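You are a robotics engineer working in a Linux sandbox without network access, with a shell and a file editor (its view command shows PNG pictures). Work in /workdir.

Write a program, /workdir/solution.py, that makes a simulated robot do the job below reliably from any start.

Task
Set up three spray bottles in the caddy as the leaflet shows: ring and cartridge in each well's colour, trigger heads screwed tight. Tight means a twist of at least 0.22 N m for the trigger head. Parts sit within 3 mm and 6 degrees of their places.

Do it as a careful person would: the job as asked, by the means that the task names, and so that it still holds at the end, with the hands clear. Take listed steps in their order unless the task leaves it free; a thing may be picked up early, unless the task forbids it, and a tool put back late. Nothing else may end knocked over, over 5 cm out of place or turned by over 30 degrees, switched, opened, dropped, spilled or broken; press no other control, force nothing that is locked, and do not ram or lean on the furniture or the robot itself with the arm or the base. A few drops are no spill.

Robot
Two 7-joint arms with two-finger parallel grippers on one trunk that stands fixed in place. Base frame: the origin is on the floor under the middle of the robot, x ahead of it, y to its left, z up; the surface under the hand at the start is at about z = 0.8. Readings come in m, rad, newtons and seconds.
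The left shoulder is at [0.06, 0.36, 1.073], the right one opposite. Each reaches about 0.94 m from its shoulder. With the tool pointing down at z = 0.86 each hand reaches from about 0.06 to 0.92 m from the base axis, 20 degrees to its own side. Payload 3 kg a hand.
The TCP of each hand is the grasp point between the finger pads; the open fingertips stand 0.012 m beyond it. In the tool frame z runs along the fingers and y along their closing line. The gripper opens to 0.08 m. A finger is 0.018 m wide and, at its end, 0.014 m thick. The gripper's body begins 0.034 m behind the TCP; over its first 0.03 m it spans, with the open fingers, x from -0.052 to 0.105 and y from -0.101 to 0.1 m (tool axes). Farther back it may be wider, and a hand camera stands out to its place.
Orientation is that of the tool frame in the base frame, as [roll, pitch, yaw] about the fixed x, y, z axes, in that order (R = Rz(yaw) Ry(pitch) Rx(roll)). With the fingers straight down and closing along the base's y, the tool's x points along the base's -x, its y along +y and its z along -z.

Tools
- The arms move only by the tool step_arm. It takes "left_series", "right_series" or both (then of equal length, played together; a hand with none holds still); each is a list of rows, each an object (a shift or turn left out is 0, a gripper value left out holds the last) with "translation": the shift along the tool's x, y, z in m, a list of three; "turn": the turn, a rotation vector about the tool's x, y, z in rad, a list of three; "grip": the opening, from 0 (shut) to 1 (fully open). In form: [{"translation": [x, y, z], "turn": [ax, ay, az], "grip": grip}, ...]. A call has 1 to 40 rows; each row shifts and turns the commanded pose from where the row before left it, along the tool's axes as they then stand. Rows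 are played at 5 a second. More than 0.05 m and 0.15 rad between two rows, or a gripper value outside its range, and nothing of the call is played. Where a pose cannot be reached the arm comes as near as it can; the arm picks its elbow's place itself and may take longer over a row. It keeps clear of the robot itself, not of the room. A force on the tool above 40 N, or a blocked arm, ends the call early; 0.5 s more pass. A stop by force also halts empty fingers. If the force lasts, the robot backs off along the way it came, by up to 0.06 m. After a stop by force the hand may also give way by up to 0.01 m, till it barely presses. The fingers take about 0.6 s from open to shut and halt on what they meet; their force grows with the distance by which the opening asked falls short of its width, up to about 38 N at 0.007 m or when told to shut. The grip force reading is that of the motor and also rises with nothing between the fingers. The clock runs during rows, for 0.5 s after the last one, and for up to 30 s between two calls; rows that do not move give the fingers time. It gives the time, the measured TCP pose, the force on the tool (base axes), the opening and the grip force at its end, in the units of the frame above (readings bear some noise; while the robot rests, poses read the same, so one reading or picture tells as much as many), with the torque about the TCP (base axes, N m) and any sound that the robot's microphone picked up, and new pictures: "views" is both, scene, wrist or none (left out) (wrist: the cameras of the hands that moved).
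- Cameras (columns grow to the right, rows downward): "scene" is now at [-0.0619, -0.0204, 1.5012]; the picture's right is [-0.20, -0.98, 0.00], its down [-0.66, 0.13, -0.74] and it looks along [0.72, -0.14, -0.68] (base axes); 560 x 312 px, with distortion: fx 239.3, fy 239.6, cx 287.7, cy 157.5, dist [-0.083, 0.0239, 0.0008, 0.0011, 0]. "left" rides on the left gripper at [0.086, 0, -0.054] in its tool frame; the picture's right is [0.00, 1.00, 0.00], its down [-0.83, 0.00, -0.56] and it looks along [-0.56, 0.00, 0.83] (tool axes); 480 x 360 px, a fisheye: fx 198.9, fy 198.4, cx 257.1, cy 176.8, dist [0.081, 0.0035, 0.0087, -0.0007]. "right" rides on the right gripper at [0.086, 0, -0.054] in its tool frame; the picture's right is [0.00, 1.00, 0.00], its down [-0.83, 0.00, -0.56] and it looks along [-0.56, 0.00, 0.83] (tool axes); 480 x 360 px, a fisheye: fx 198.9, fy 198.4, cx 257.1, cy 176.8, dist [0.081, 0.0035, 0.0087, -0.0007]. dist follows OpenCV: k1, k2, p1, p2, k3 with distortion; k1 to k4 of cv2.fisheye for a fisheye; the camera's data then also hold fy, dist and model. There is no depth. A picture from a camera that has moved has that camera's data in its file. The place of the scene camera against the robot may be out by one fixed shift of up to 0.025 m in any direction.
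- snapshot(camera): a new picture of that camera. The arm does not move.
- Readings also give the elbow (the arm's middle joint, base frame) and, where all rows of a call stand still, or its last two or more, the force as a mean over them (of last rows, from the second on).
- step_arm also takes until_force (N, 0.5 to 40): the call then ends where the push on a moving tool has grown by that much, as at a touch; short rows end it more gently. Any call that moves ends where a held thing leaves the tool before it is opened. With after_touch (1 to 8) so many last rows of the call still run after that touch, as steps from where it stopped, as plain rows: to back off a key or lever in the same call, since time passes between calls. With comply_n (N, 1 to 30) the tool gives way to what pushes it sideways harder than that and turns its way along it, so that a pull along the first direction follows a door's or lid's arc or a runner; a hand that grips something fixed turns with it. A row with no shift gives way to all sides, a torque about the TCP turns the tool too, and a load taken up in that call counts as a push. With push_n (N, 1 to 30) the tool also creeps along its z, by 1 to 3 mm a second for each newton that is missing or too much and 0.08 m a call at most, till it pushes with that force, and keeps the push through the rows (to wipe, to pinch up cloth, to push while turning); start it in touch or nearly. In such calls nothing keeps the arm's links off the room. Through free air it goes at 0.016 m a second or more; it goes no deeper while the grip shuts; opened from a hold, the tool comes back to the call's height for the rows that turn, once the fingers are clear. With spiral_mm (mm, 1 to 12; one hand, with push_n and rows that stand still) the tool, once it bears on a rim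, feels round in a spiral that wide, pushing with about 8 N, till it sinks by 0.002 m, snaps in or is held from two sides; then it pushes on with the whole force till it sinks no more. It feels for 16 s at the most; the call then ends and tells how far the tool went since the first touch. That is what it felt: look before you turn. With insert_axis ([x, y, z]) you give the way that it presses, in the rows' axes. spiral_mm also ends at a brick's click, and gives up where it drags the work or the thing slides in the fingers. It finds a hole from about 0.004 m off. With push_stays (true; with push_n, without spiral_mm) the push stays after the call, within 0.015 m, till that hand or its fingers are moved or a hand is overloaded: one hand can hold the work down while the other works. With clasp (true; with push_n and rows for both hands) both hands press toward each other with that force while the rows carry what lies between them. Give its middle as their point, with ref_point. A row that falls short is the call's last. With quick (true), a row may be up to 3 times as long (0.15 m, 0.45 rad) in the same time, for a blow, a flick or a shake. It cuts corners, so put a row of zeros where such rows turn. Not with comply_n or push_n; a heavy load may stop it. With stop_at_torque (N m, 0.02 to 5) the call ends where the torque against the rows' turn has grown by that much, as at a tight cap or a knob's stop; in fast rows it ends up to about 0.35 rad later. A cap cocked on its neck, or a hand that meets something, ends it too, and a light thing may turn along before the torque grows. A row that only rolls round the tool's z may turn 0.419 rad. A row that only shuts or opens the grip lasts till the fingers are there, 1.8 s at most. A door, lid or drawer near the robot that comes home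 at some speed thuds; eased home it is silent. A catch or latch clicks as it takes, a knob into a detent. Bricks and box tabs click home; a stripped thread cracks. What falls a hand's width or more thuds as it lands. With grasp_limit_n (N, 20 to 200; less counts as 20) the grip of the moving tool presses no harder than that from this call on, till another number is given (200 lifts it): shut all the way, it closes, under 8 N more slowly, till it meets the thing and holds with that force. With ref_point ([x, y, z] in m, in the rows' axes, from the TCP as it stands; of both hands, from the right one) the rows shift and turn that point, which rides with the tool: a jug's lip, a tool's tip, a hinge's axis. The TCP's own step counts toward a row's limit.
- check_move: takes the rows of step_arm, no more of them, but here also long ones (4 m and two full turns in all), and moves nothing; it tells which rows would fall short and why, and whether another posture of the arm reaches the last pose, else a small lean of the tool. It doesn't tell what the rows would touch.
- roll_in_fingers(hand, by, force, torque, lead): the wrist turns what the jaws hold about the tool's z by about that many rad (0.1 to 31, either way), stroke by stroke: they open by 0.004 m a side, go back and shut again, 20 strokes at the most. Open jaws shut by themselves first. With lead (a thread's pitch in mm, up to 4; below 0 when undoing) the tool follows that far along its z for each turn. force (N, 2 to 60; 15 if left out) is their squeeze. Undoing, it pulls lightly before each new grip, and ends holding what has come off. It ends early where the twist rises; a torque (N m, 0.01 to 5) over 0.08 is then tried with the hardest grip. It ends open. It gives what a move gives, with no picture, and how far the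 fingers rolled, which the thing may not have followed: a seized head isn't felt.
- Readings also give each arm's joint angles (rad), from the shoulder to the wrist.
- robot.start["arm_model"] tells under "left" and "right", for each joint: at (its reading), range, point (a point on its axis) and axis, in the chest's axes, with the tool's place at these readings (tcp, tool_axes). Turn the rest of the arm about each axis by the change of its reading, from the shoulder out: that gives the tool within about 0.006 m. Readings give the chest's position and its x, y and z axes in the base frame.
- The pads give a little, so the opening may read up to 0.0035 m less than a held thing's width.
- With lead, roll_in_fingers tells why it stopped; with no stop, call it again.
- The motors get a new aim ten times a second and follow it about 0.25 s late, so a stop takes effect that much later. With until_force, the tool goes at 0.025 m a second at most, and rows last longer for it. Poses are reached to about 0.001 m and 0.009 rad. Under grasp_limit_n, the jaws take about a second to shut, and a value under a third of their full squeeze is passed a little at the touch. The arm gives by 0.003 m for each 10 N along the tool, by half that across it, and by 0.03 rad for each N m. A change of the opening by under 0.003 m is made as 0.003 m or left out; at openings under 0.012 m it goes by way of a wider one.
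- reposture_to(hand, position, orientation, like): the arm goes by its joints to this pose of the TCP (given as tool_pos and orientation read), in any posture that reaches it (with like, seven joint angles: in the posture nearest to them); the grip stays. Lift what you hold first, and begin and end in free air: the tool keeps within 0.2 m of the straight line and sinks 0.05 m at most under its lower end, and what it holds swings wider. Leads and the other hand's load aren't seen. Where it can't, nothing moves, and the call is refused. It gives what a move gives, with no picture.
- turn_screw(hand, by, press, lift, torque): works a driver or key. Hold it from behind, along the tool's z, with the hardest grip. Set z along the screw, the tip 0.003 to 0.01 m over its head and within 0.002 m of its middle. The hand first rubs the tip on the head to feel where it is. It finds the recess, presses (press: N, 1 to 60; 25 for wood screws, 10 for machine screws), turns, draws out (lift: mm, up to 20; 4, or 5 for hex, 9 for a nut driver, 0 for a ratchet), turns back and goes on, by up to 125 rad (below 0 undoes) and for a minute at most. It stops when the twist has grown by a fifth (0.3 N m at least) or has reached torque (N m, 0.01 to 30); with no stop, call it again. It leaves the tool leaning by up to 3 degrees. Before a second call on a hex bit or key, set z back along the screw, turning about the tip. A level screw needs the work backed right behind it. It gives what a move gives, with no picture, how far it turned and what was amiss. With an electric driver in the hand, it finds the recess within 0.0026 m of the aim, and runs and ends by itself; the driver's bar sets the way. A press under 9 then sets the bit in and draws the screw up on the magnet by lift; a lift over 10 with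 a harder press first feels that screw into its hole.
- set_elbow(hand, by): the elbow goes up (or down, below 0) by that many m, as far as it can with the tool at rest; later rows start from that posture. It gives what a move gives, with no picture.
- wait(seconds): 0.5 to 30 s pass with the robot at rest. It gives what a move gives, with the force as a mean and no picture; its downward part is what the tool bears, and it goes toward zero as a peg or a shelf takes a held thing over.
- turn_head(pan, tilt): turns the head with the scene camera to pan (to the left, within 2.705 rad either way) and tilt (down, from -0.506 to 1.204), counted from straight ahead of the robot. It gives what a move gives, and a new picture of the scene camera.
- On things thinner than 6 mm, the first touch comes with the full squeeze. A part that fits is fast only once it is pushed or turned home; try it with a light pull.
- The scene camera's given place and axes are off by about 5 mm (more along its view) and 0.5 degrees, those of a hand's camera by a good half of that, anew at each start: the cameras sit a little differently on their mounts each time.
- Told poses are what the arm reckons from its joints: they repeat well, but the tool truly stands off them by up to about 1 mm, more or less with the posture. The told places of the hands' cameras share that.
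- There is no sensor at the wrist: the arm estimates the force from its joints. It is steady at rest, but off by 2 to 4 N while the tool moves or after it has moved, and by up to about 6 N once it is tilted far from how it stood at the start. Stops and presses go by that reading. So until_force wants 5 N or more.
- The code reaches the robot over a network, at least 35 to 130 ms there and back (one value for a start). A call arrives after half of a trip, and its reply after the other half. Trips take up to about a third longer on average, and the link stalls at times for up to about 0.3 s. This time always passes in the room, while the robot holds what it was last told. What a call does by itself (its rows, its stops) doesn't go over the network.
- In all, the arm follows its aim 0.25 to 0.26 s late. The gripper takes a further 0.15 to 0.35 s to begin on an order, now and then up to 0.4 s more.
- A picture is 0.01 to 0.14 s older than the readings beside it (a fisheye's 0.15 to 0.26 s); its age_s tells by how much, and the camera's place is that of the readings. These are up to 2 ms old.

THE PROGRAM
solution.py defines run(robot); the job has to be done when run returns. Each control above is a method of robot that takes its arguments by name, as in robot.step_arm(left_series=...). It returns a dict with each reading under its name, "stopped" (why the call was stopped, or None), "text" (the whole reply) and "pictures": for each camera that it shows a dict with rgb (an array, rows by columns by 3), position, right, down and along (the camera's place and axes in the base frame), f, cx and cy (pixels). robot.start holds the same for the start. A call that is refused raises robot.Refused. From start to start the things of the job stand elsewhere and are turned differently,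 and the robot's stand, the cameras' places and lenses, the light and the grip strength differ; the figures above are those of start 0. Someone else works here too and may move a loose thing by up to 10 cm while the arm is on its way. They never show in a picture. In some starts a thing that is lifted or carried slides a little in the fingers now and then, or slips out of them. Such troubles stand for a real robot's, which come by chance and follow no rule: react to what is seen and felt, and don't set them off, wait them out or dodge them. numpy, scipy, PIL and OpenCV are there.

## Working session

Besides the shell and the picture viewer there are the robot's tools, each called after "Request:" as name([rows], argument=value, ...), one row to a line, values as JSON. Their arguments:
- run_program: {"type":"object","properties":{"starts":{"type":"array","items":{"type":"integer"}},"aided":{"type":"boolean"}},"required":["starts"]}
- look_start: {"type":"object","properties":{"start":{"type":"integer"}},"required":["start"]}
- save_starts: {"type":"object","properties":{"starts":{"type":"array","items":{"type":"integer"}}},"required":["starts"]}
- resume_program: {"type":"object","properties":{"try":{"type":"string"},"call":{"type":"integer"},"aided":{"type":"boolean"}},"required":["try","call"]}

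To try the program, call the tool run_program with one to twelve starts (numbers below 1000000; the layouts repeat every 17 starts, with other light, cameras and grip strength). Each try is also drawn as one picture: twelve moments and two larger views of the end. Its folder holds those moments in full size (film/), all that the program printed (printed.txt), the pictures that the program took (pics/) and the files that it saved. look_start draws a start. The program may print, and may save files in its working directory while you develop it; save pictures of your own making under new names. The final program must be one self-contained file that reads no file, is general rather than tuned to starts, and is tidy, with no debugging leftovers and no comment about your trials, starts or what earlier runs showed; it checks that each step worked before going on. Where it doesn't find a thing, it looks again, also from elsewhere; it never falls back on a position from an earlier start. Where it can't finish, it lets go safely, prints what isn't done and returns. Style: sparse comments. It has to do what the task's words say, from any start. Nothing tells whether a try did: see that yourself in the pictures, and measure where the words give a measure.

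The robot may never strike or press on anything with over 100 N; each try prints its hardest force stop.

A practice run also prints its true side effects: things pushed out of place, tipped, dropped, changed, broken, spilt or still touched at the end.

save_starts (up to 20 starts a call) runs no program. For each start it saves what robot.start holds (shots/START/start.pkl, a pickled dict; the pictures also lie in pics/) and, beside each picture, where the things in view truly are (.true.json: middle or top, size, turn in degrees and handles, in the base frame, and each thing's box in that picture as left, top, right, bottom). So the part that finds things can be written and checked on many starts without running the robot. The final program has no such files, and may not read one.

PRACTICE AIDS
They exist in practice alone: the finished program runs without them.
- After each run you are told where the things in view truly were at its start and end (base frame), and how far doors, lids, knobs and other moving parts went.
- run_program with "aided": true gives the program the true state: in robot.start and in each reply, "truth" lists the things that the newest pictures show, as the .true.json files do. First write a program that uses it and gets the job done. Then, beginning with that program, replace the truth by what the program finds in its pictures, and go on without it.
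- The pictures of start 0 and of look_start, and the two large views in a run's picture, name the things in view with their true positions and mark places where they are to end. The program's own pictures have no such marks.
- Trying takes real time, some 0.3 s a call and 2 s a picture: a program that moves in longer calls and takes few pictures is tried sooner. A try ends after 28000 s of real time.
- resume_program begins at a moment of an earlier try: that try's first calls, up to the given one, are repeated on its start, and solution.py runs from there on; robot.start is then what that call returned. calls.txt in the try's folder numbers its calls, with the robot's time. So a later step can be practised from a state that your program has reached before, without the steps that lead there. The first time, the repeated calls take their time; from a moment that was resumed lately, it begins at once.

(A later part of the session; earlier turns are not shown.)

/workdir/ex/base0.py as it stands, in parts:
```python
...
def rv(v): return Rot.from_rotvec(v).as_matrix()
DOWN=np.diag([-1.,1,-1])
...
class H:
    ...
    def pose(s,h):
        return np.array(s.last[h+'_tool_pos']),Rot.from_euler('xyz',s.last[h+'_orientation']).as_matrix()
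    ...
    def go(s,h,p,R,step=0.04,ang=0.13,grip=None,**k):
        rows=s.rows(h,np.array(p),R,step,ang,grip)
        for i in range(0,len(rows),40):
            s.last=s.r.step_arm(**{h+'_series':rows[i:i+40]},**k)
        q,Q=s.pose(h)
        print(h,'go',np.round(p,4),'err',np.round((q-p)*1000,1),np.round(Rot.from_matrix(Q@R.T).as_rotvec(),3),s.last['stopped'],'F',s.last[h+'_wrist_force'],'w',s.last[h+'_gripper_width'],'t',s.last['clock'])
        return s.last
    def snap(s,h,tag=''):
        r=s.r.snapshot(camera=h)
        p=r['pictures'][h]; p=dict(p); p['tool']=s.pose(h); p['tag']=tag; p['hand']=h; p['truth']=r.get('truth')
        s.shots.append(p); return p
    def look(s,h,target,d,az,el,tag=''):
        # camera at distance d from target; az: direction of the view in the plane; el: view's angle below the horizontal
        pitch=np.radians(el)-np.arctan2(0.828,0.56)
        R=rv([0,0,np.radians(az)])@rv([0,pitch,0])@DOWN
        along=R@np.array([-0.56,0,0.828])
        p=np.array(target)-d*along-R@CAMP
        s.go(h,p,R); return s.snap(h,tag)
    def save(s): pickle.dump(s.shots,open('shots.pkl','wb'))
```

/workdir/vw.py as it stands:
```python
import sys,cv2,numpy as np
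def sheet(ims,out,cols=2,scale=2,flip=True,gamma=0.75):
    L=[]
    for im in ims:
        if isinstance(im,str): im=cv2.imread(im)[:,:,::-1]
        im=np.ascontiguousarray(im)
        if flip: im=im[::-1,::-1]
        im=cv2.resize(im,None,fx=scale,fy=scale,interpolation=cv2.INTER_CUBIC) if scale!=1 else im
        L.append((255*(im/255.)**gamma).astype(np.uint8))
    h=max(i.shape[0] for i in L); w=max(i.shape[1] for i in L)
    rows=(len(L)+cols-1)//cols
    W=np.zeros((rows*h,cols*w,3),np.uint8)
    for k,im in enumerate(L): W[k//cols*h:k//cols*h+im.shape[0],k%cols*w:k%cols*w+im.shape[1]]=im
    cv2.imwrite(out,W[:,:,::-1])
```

View /workdir/v/a.png

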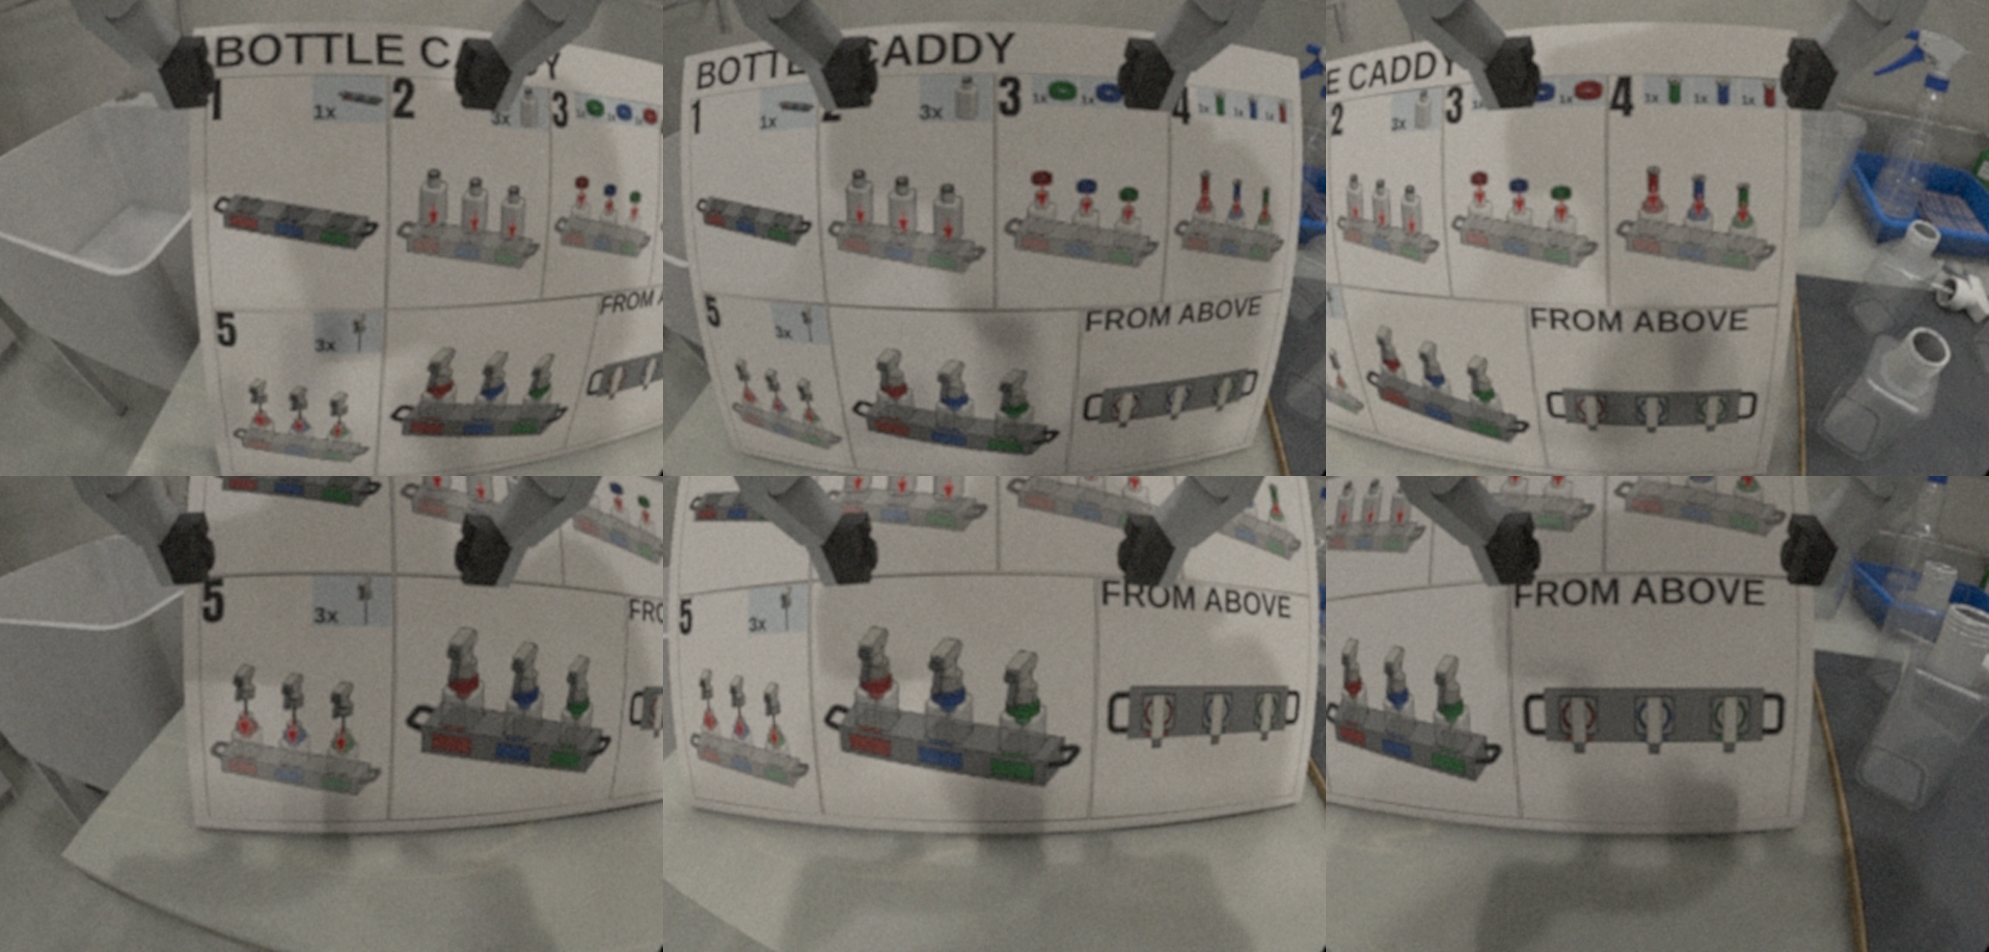

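View /workdir/v/b.png

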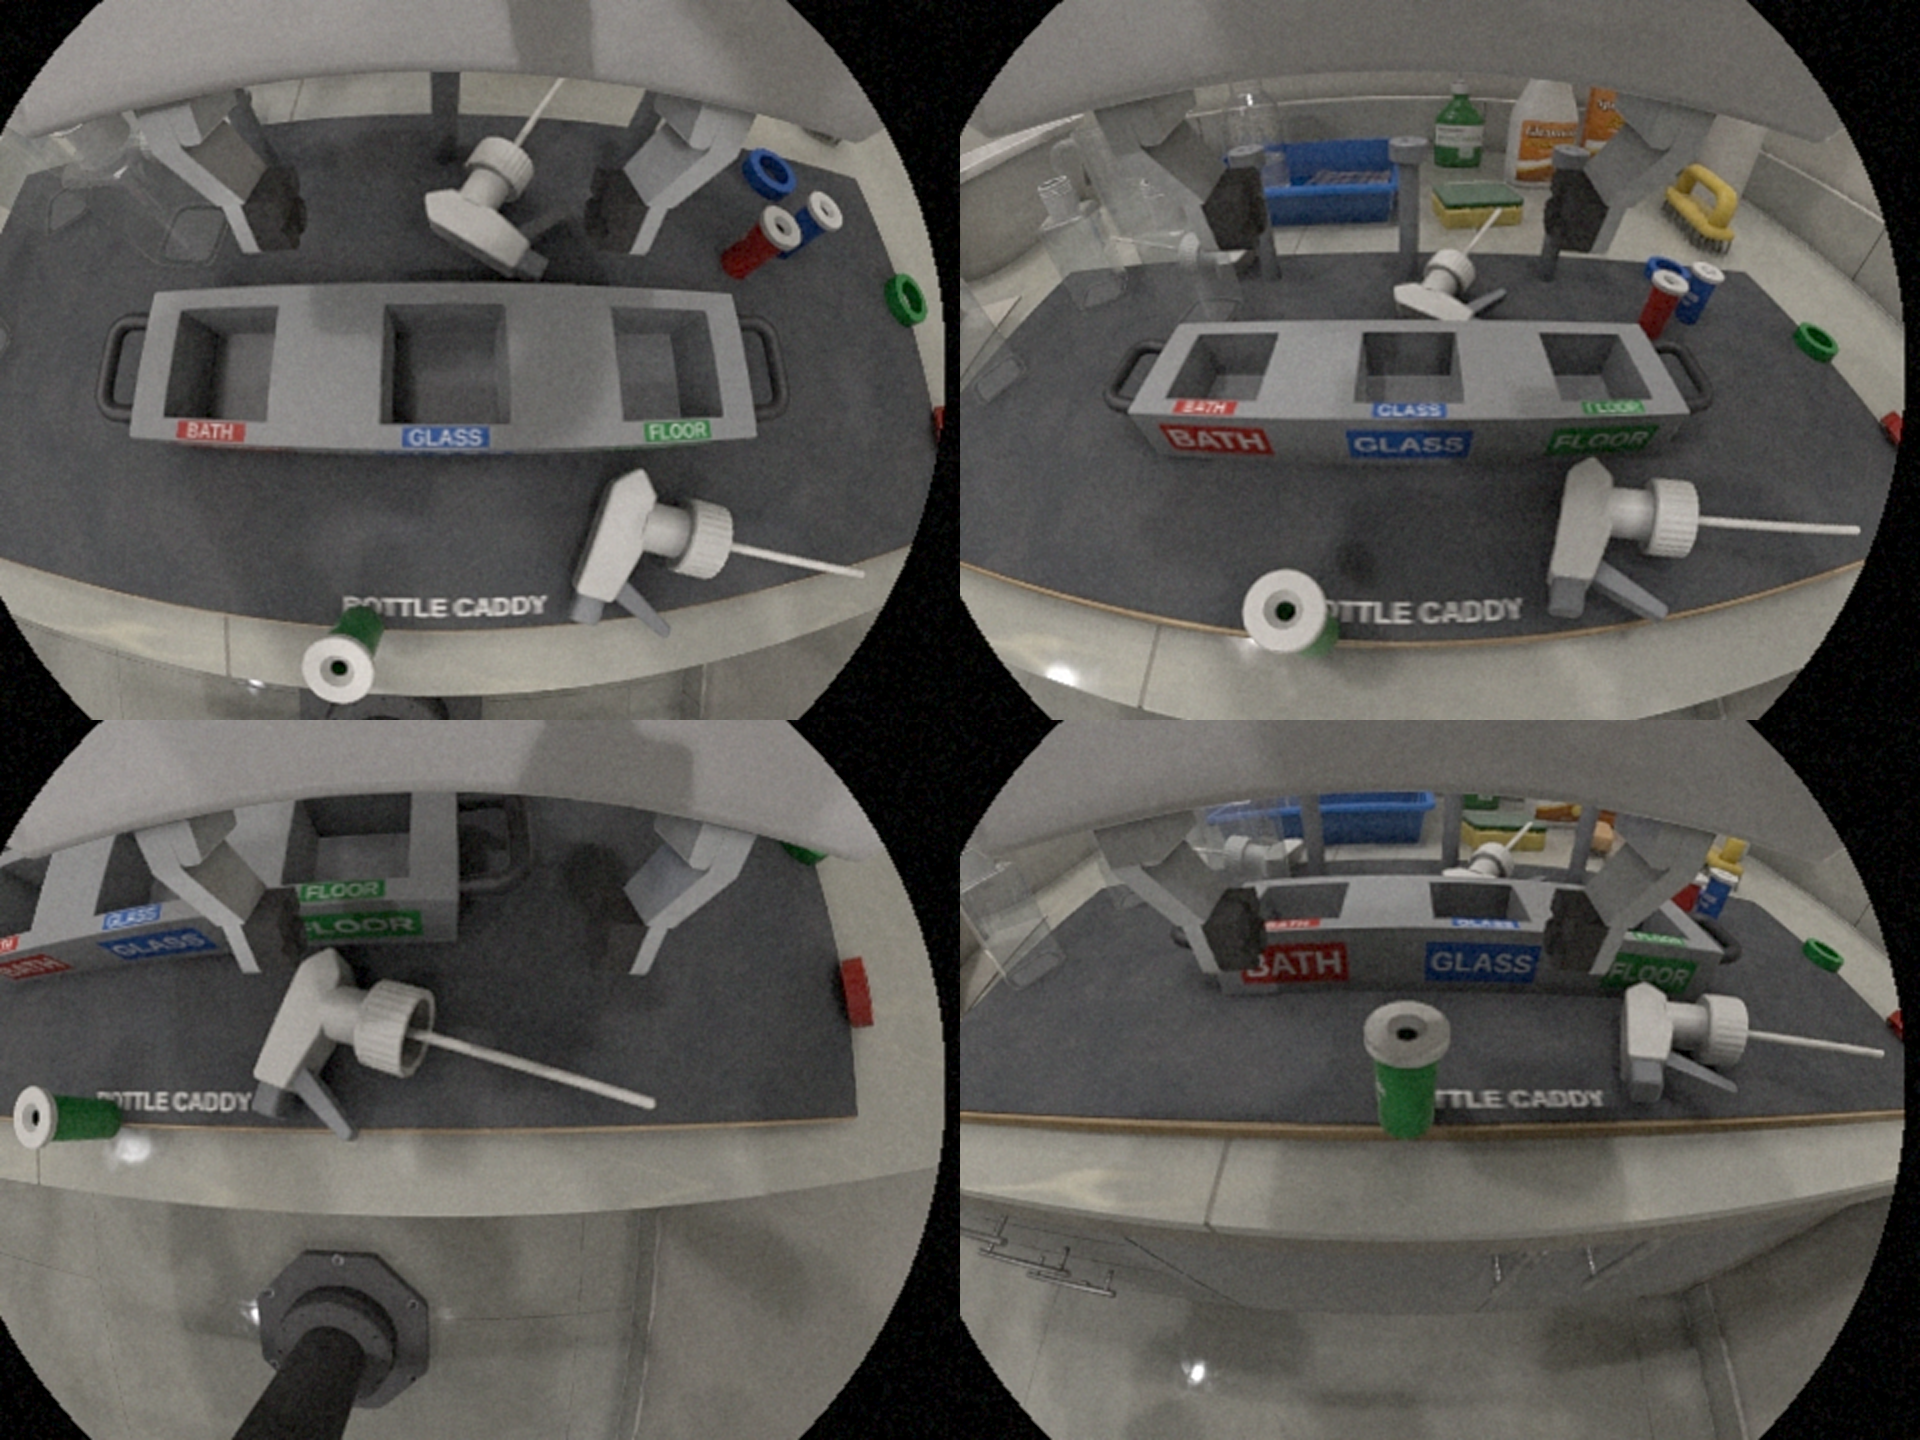

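```bash
cd /workdir; cat > ex/e2.py <<'E'
def run(robot):
    h=H(robot)
    B=np.array([0.57,-0.18,0])
    def up(hand,z=1.05):
        p,R=h.pose(hand); h.go(hand,[p[0],p[1],max(z,p[2])],R)
    up('left',1.15); h.go('left',[0.45,0.35,1.2],DOWN)
    for y,az,el,d in ((0,0,60,0.22),(0,0,85,0.25),(-0.08,60,60,0.22),(0,-60,60,0.22),(0.05,90,70,0.22),(-0.05,-90,70,0.22),(-0.1,120,65,0.22)):
        h.look('right',[0.535,-0.18+y,0.853],d,az,el,'caddy')
    b=np.array([0.416,-0.118,0.9])
    for az,el,d in ((0,85,0.18),(0,56,0.18),(60,50,0.17),(90,30,0.2)):
        h.look('right',b,d,az,el,'bottle')
    up('right')
    c=np.array([0.419,-0.332,0.84])
    for az,el,d in ((0,75,0.13),(40,35,0.16),(-60,50,0.14)):
        h.look('right',c,d,az,el,'cart')
    up('right',1.0)
    c=np.array([0.526,-0.458,0.82])
    for az,el,d in ((0,80,0.13),(-30,40,0.16),(-90,60,0.14)):
        h.look('right',c,d,az,el,'ring')
    up('right',1.15)
    h.go('right',[0.45,-0.35,1.2],DOWN)
    c=np.array([0.611,0.08,0.836])
    h.go('left',[0.6,0.1,1.1],DOWN)
    for az,el,d in ((0,88,0.2),(-90,85,0.17),(-90,50,0.2),(-30,50,0.22),(-150,60,0.2),(60,65,0.2)):
        up('left',1.0)
        h.look('left',c,d,az,el,'head')
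    up('left',1.05)
    h.look('left',[0.452,0.271,0.825],0.2,0,80,'lying')
    h.look('left',[0.452,0.271,0.825],0.2,-60,60,'lying')
    up('left',1.2)
    h.go('left',[0.45,0.12,1.15],DOWN)
    h.look('right',[0.45,0.12,1.17],0.33,90,20,'hand')
    for a in (0,45,90,135,-90):
        h.go('left',[0.45,0.12,1.15],rv([0,0,np.radians(a)])@DOWN)
        p=h.snap('right','hand'); p['other']=h.pose('left')
    h.save()
E
cat ex/base0.py ex/e2.py > solution.py
```

```text
(no output)
```

Request:
run_program(starts=[14], aided=true)

```text
start 14: the program ran to its end; ended at 112 s after 78 calls; force stops 0; side effects: none; picture: runs/004_start14/film.png
truly, at the start (base frame, m): square bottle middle [0.416, -0.118, 0.87], turned 83.0 degrees; red code ring middle [0.526, -0.458, 0.818], turned 45.0 degrees; red refill cartridge middle [0.419, -0.332, 0.836], turned 67.0 degrees; square bottle middle [0.452, 0.271, 0.825], turned -179.0 degrees; blue code ring middle [0.626, -0.541, 0.818], turned 53.0 degrees; blue refill cartridge middle [0.69, -0.468, 0.836], turned -82.0 degrees; square bottle middle [0.478, 0.089, 0.87], turned -39.0 degrees; green code ring middle [0.436, -0.225, 0.818], turned 171.0 degrees; green refill cartridge middle [0.641, -0.234, 0.836], turned 0.0 degrees; trigger head middle [0.724, -0.276, 0.824], turned -13.0 degrees; trigger head middle [0.611, 0.08, 0.836], turned 161.0 degrees; trigger head middle [0.609, -0.113, 0.836], turned 84.0 degrees; bottle caddy middle [0.535, -0.18, 0.833], turned -90.0 degrees; bottle caddy leaflet middle [0.572, 0.481, 0.933], turned -88.0 degrees; bottle caddy board middle [0.57, -0.18, 0.863], turned -90.0 degrees
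truly, at the end (base frame, m): square bottle middle [0.416, -0.118, 0.87], turned 83.0 degrees; red code ring middle [0.526, -0.458, 0.818], turned 45.0 degrees; red refill cartridge middle [0.419, -0.332, 0.836], turned 67.0 degrees; square bottle middle [0.452, 0.271, 0.825], turned -179.0 degrees; blue code ring middle [0.626, -0.541, 0.818], turned 53.0 degrees; blue refill cartridge middle [0.69, -0.468, 0.836], turned -82.0 degrees; square bottle middle [0.478, 0.089, 0.87], turned -39.0 degrees; green code ring middle [0.436, -0.225, 0.818], turned 171.0 degrees; green refill cartridge middle [0.641, -0.234, 0.836], turned 0.0 degrees; trigger head middle [0.724, -0.276, 0.824], turned -13.0 degrees; trigger head middle [0.611, 0.08, 0.836], turned 161.0 degrees; trigger head middle [0.609, -0.113, 0.836], turned 84.0 degrees; bottle caddy middle [0.535, -0.18, 0.833], turned -90.0 degrees
truly, parts that move: blue trigger turns from 0 (shut) to 30 (open) degrees: -0 at the start, -0 to -0 on the way, -0 at the end; blue nozzle turns from 0 (shut) to 90 (open) degrees: 0 at the start, 0 to 0 on the way, 0 at the end
 -1.2 -0.9] [0. 0. 0.] None F [-2.3, 1.2, 0.5] w 0.08 t 71.2
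left go [0.6482 0.08   0.9444] err [-0.6  0.1 -0.1] [-0.     0.007 -0.003] None F [0.1, 1.0, 1.0] w 0.08 t 72.9
left go [0.6476 0.0801 1.    ] err [-0.6  0.3  0.3] [ 0.001 -0.002  0.001] None F [0.7, -0.4, 0.9] w 0.08 t 73.9
left go [0.611  0.0459 0.9163] err [-0.6 -1.4 -0.4] [ 0.003  0.001 -0.004] None F [-0.1, 4.3, 2.1] w 0.08 t 77.1
left go [0.6104 0.0445 1.    ] err [1.  1.4 0.2] [-0.002  0.     0.003] None F [0.9, 4.0, 0.6] w 0.08 t 78.3
left go [0.611  0.1174 0.9443] err [-0.3 -0.1  0.5] [-0.004 -0.002 -0.004] None F [-0.6, -0.1, 2.0] w 0.08 t 80.1
left go [0.6107 0.1173 1.    ] err [ 0.1 -0.7 -0.5] [0. 0. 0.] None F [0.4, -0.3, 1.6] w 0.08 t 81.1
left go [0.5675 0.1051 0.9596] err [-0.2  0.8  0.1] [ 0.002 -0.003  0.004] None F [0.4, 0.8, 1.2] w 0.08 t 83.5
left go [0.5673 0.1059 1.    ] err [-0.2 -0.4 -0.3] [ 0.001  0.002 -0.002] None F [0.5, -1.9, 1.0] w 0.08 t 84.5
left go [0.6266 0.089  0.9492] err [0.2 0.2 0.2] [-0.003  0.004 -0.002] None F [-0.2, 1.6, 0.1] w 0.08 t 88.5
left go [0.6268 0.0892 1.    ] err [0.5 0.  0.1] [ 0.003 -0.001  0.003] None F [0.9, 1.5, -1.3] w 0.08 t 89.5
left go [0.607  0.073  0.9503] err [2.4 2.4 7.8] [0.009 0.008 0.416] None F [0.5, 0.2, 1.0] w 0.08 t 94.2
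left go [0.6094 0.0754 1.05  ] err [-0.4 -0.8  0.6] [ 0.     0.004 -0.001] None F [1.4, 0.3, 0.1] w 0.08 t 95.4
left go [0.4738 0.271  0.9375] err [ 133.8 -194.5  110.9] [ 0.206 -0.204  1.432] None F [0.1, -1.3, 1.1] w 0.08 t 96.2
left go [0.443  0.2866 0.9382] err [ 164.6 -209.8  110.6] [2.00e-03 1.12e-01 2.49e+00] None F [0.0, -1.6, 1.1] w 0.08 t 97.0
left go [0.6076 0.0768 1.2   ] err [ -0.7  -0.8 -37.5] [0. 0. 0.] None F [-1.3, -0.5, 1.1] w 0.08 t 98.5
left go [0.45 0.12 1.15] err [157.4 -43.7  12.3] [-0.096  0.14   1.442] None F [-1.6, -0.5, 0.8] w 0.08 t 99.2
right go [ 0.45   -0.0886  1.2896] err [0.  0.8 0.4] [ 0.003 -0.005  0.002] None F [1.8, 1.2, -1.1] w 0.08 t 102.4
left go [0.45 0.12 1.15] err [157.3 -43.5  12.1] [-0.096  0.14   1.442] None F [-0.2, 0.6, 0.3] w 0.08 t 103.3
left go [0.45 0.12 1.15] err [156.4 -43.5  12.2] [-0.132  0.084  0.66 ] None F [0.9, 1.1, 1.0] w 0.08 t 104.1
left go [0.45 0.12 1.15] err [-0.2  0.7 -1. ] [-0.    -0.002 -0.   ] None F [0.6, 0.3, -0.6] w 0.08 t 105.7
left go [0.45 0.12 1.15] err [0.  0.  0.5] [0.007 0.003 0.003] None F [-0.6, 0.7, 1.0] w 0.08 t 107.8
left go [0.45 0.12 1.15] err [-0.3  0.2  0.9] [-0.005 -0.     0.001] None F [-1.4, 0.5, 1.7] w 0.08 t 112.2
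```

```bash
cd /workdir; python3 -c "
from vw import *
import pickle
S=pickle.load(open('runs/004_start14/shots.pkl','rb'))
print([(i,s['tag']) for i,s in enumerate(S)])
sheet([S[i]['rgb'][70:290,140:380] for i in range(7,17)],'v/a.png',cols=4,scale=2)
sheet([S[i]['rgb'][40:320,90:420] for i in range(17,23)],'v/b.png',cols=3,scale=2)
sheet([S[i]['rgb'] for i in range(27,31)],'v/c.png',cols=2,scale=2)
"
```

```text
[(0, 'caddy'), (1, 'caddy'), (2, 'caddy'), (3, 'caddy'), (4, 'caddy'), (5, 'caddy'), (6, 'caddy'), (7, 'bottle'), (8, 'bottle'), (9, 'bottle'), (10, 'bottle'), (11, 'cart'), (12, 'cart'), (13, 'cart'), (14, 'ring'), (15, 'ring'), (16, 'ring'), (17, 'head'), (18, 'head'), (19, 'head'), (20, 'head'), (21, 'head'), (22, 'head'), (23, 'lying'), (24, 'lying'), (25, 'hand'), (26, 'hand'), (27, 'hand'), (28, 'hand'), (29, 'hand'), (30, 'hand')]
```

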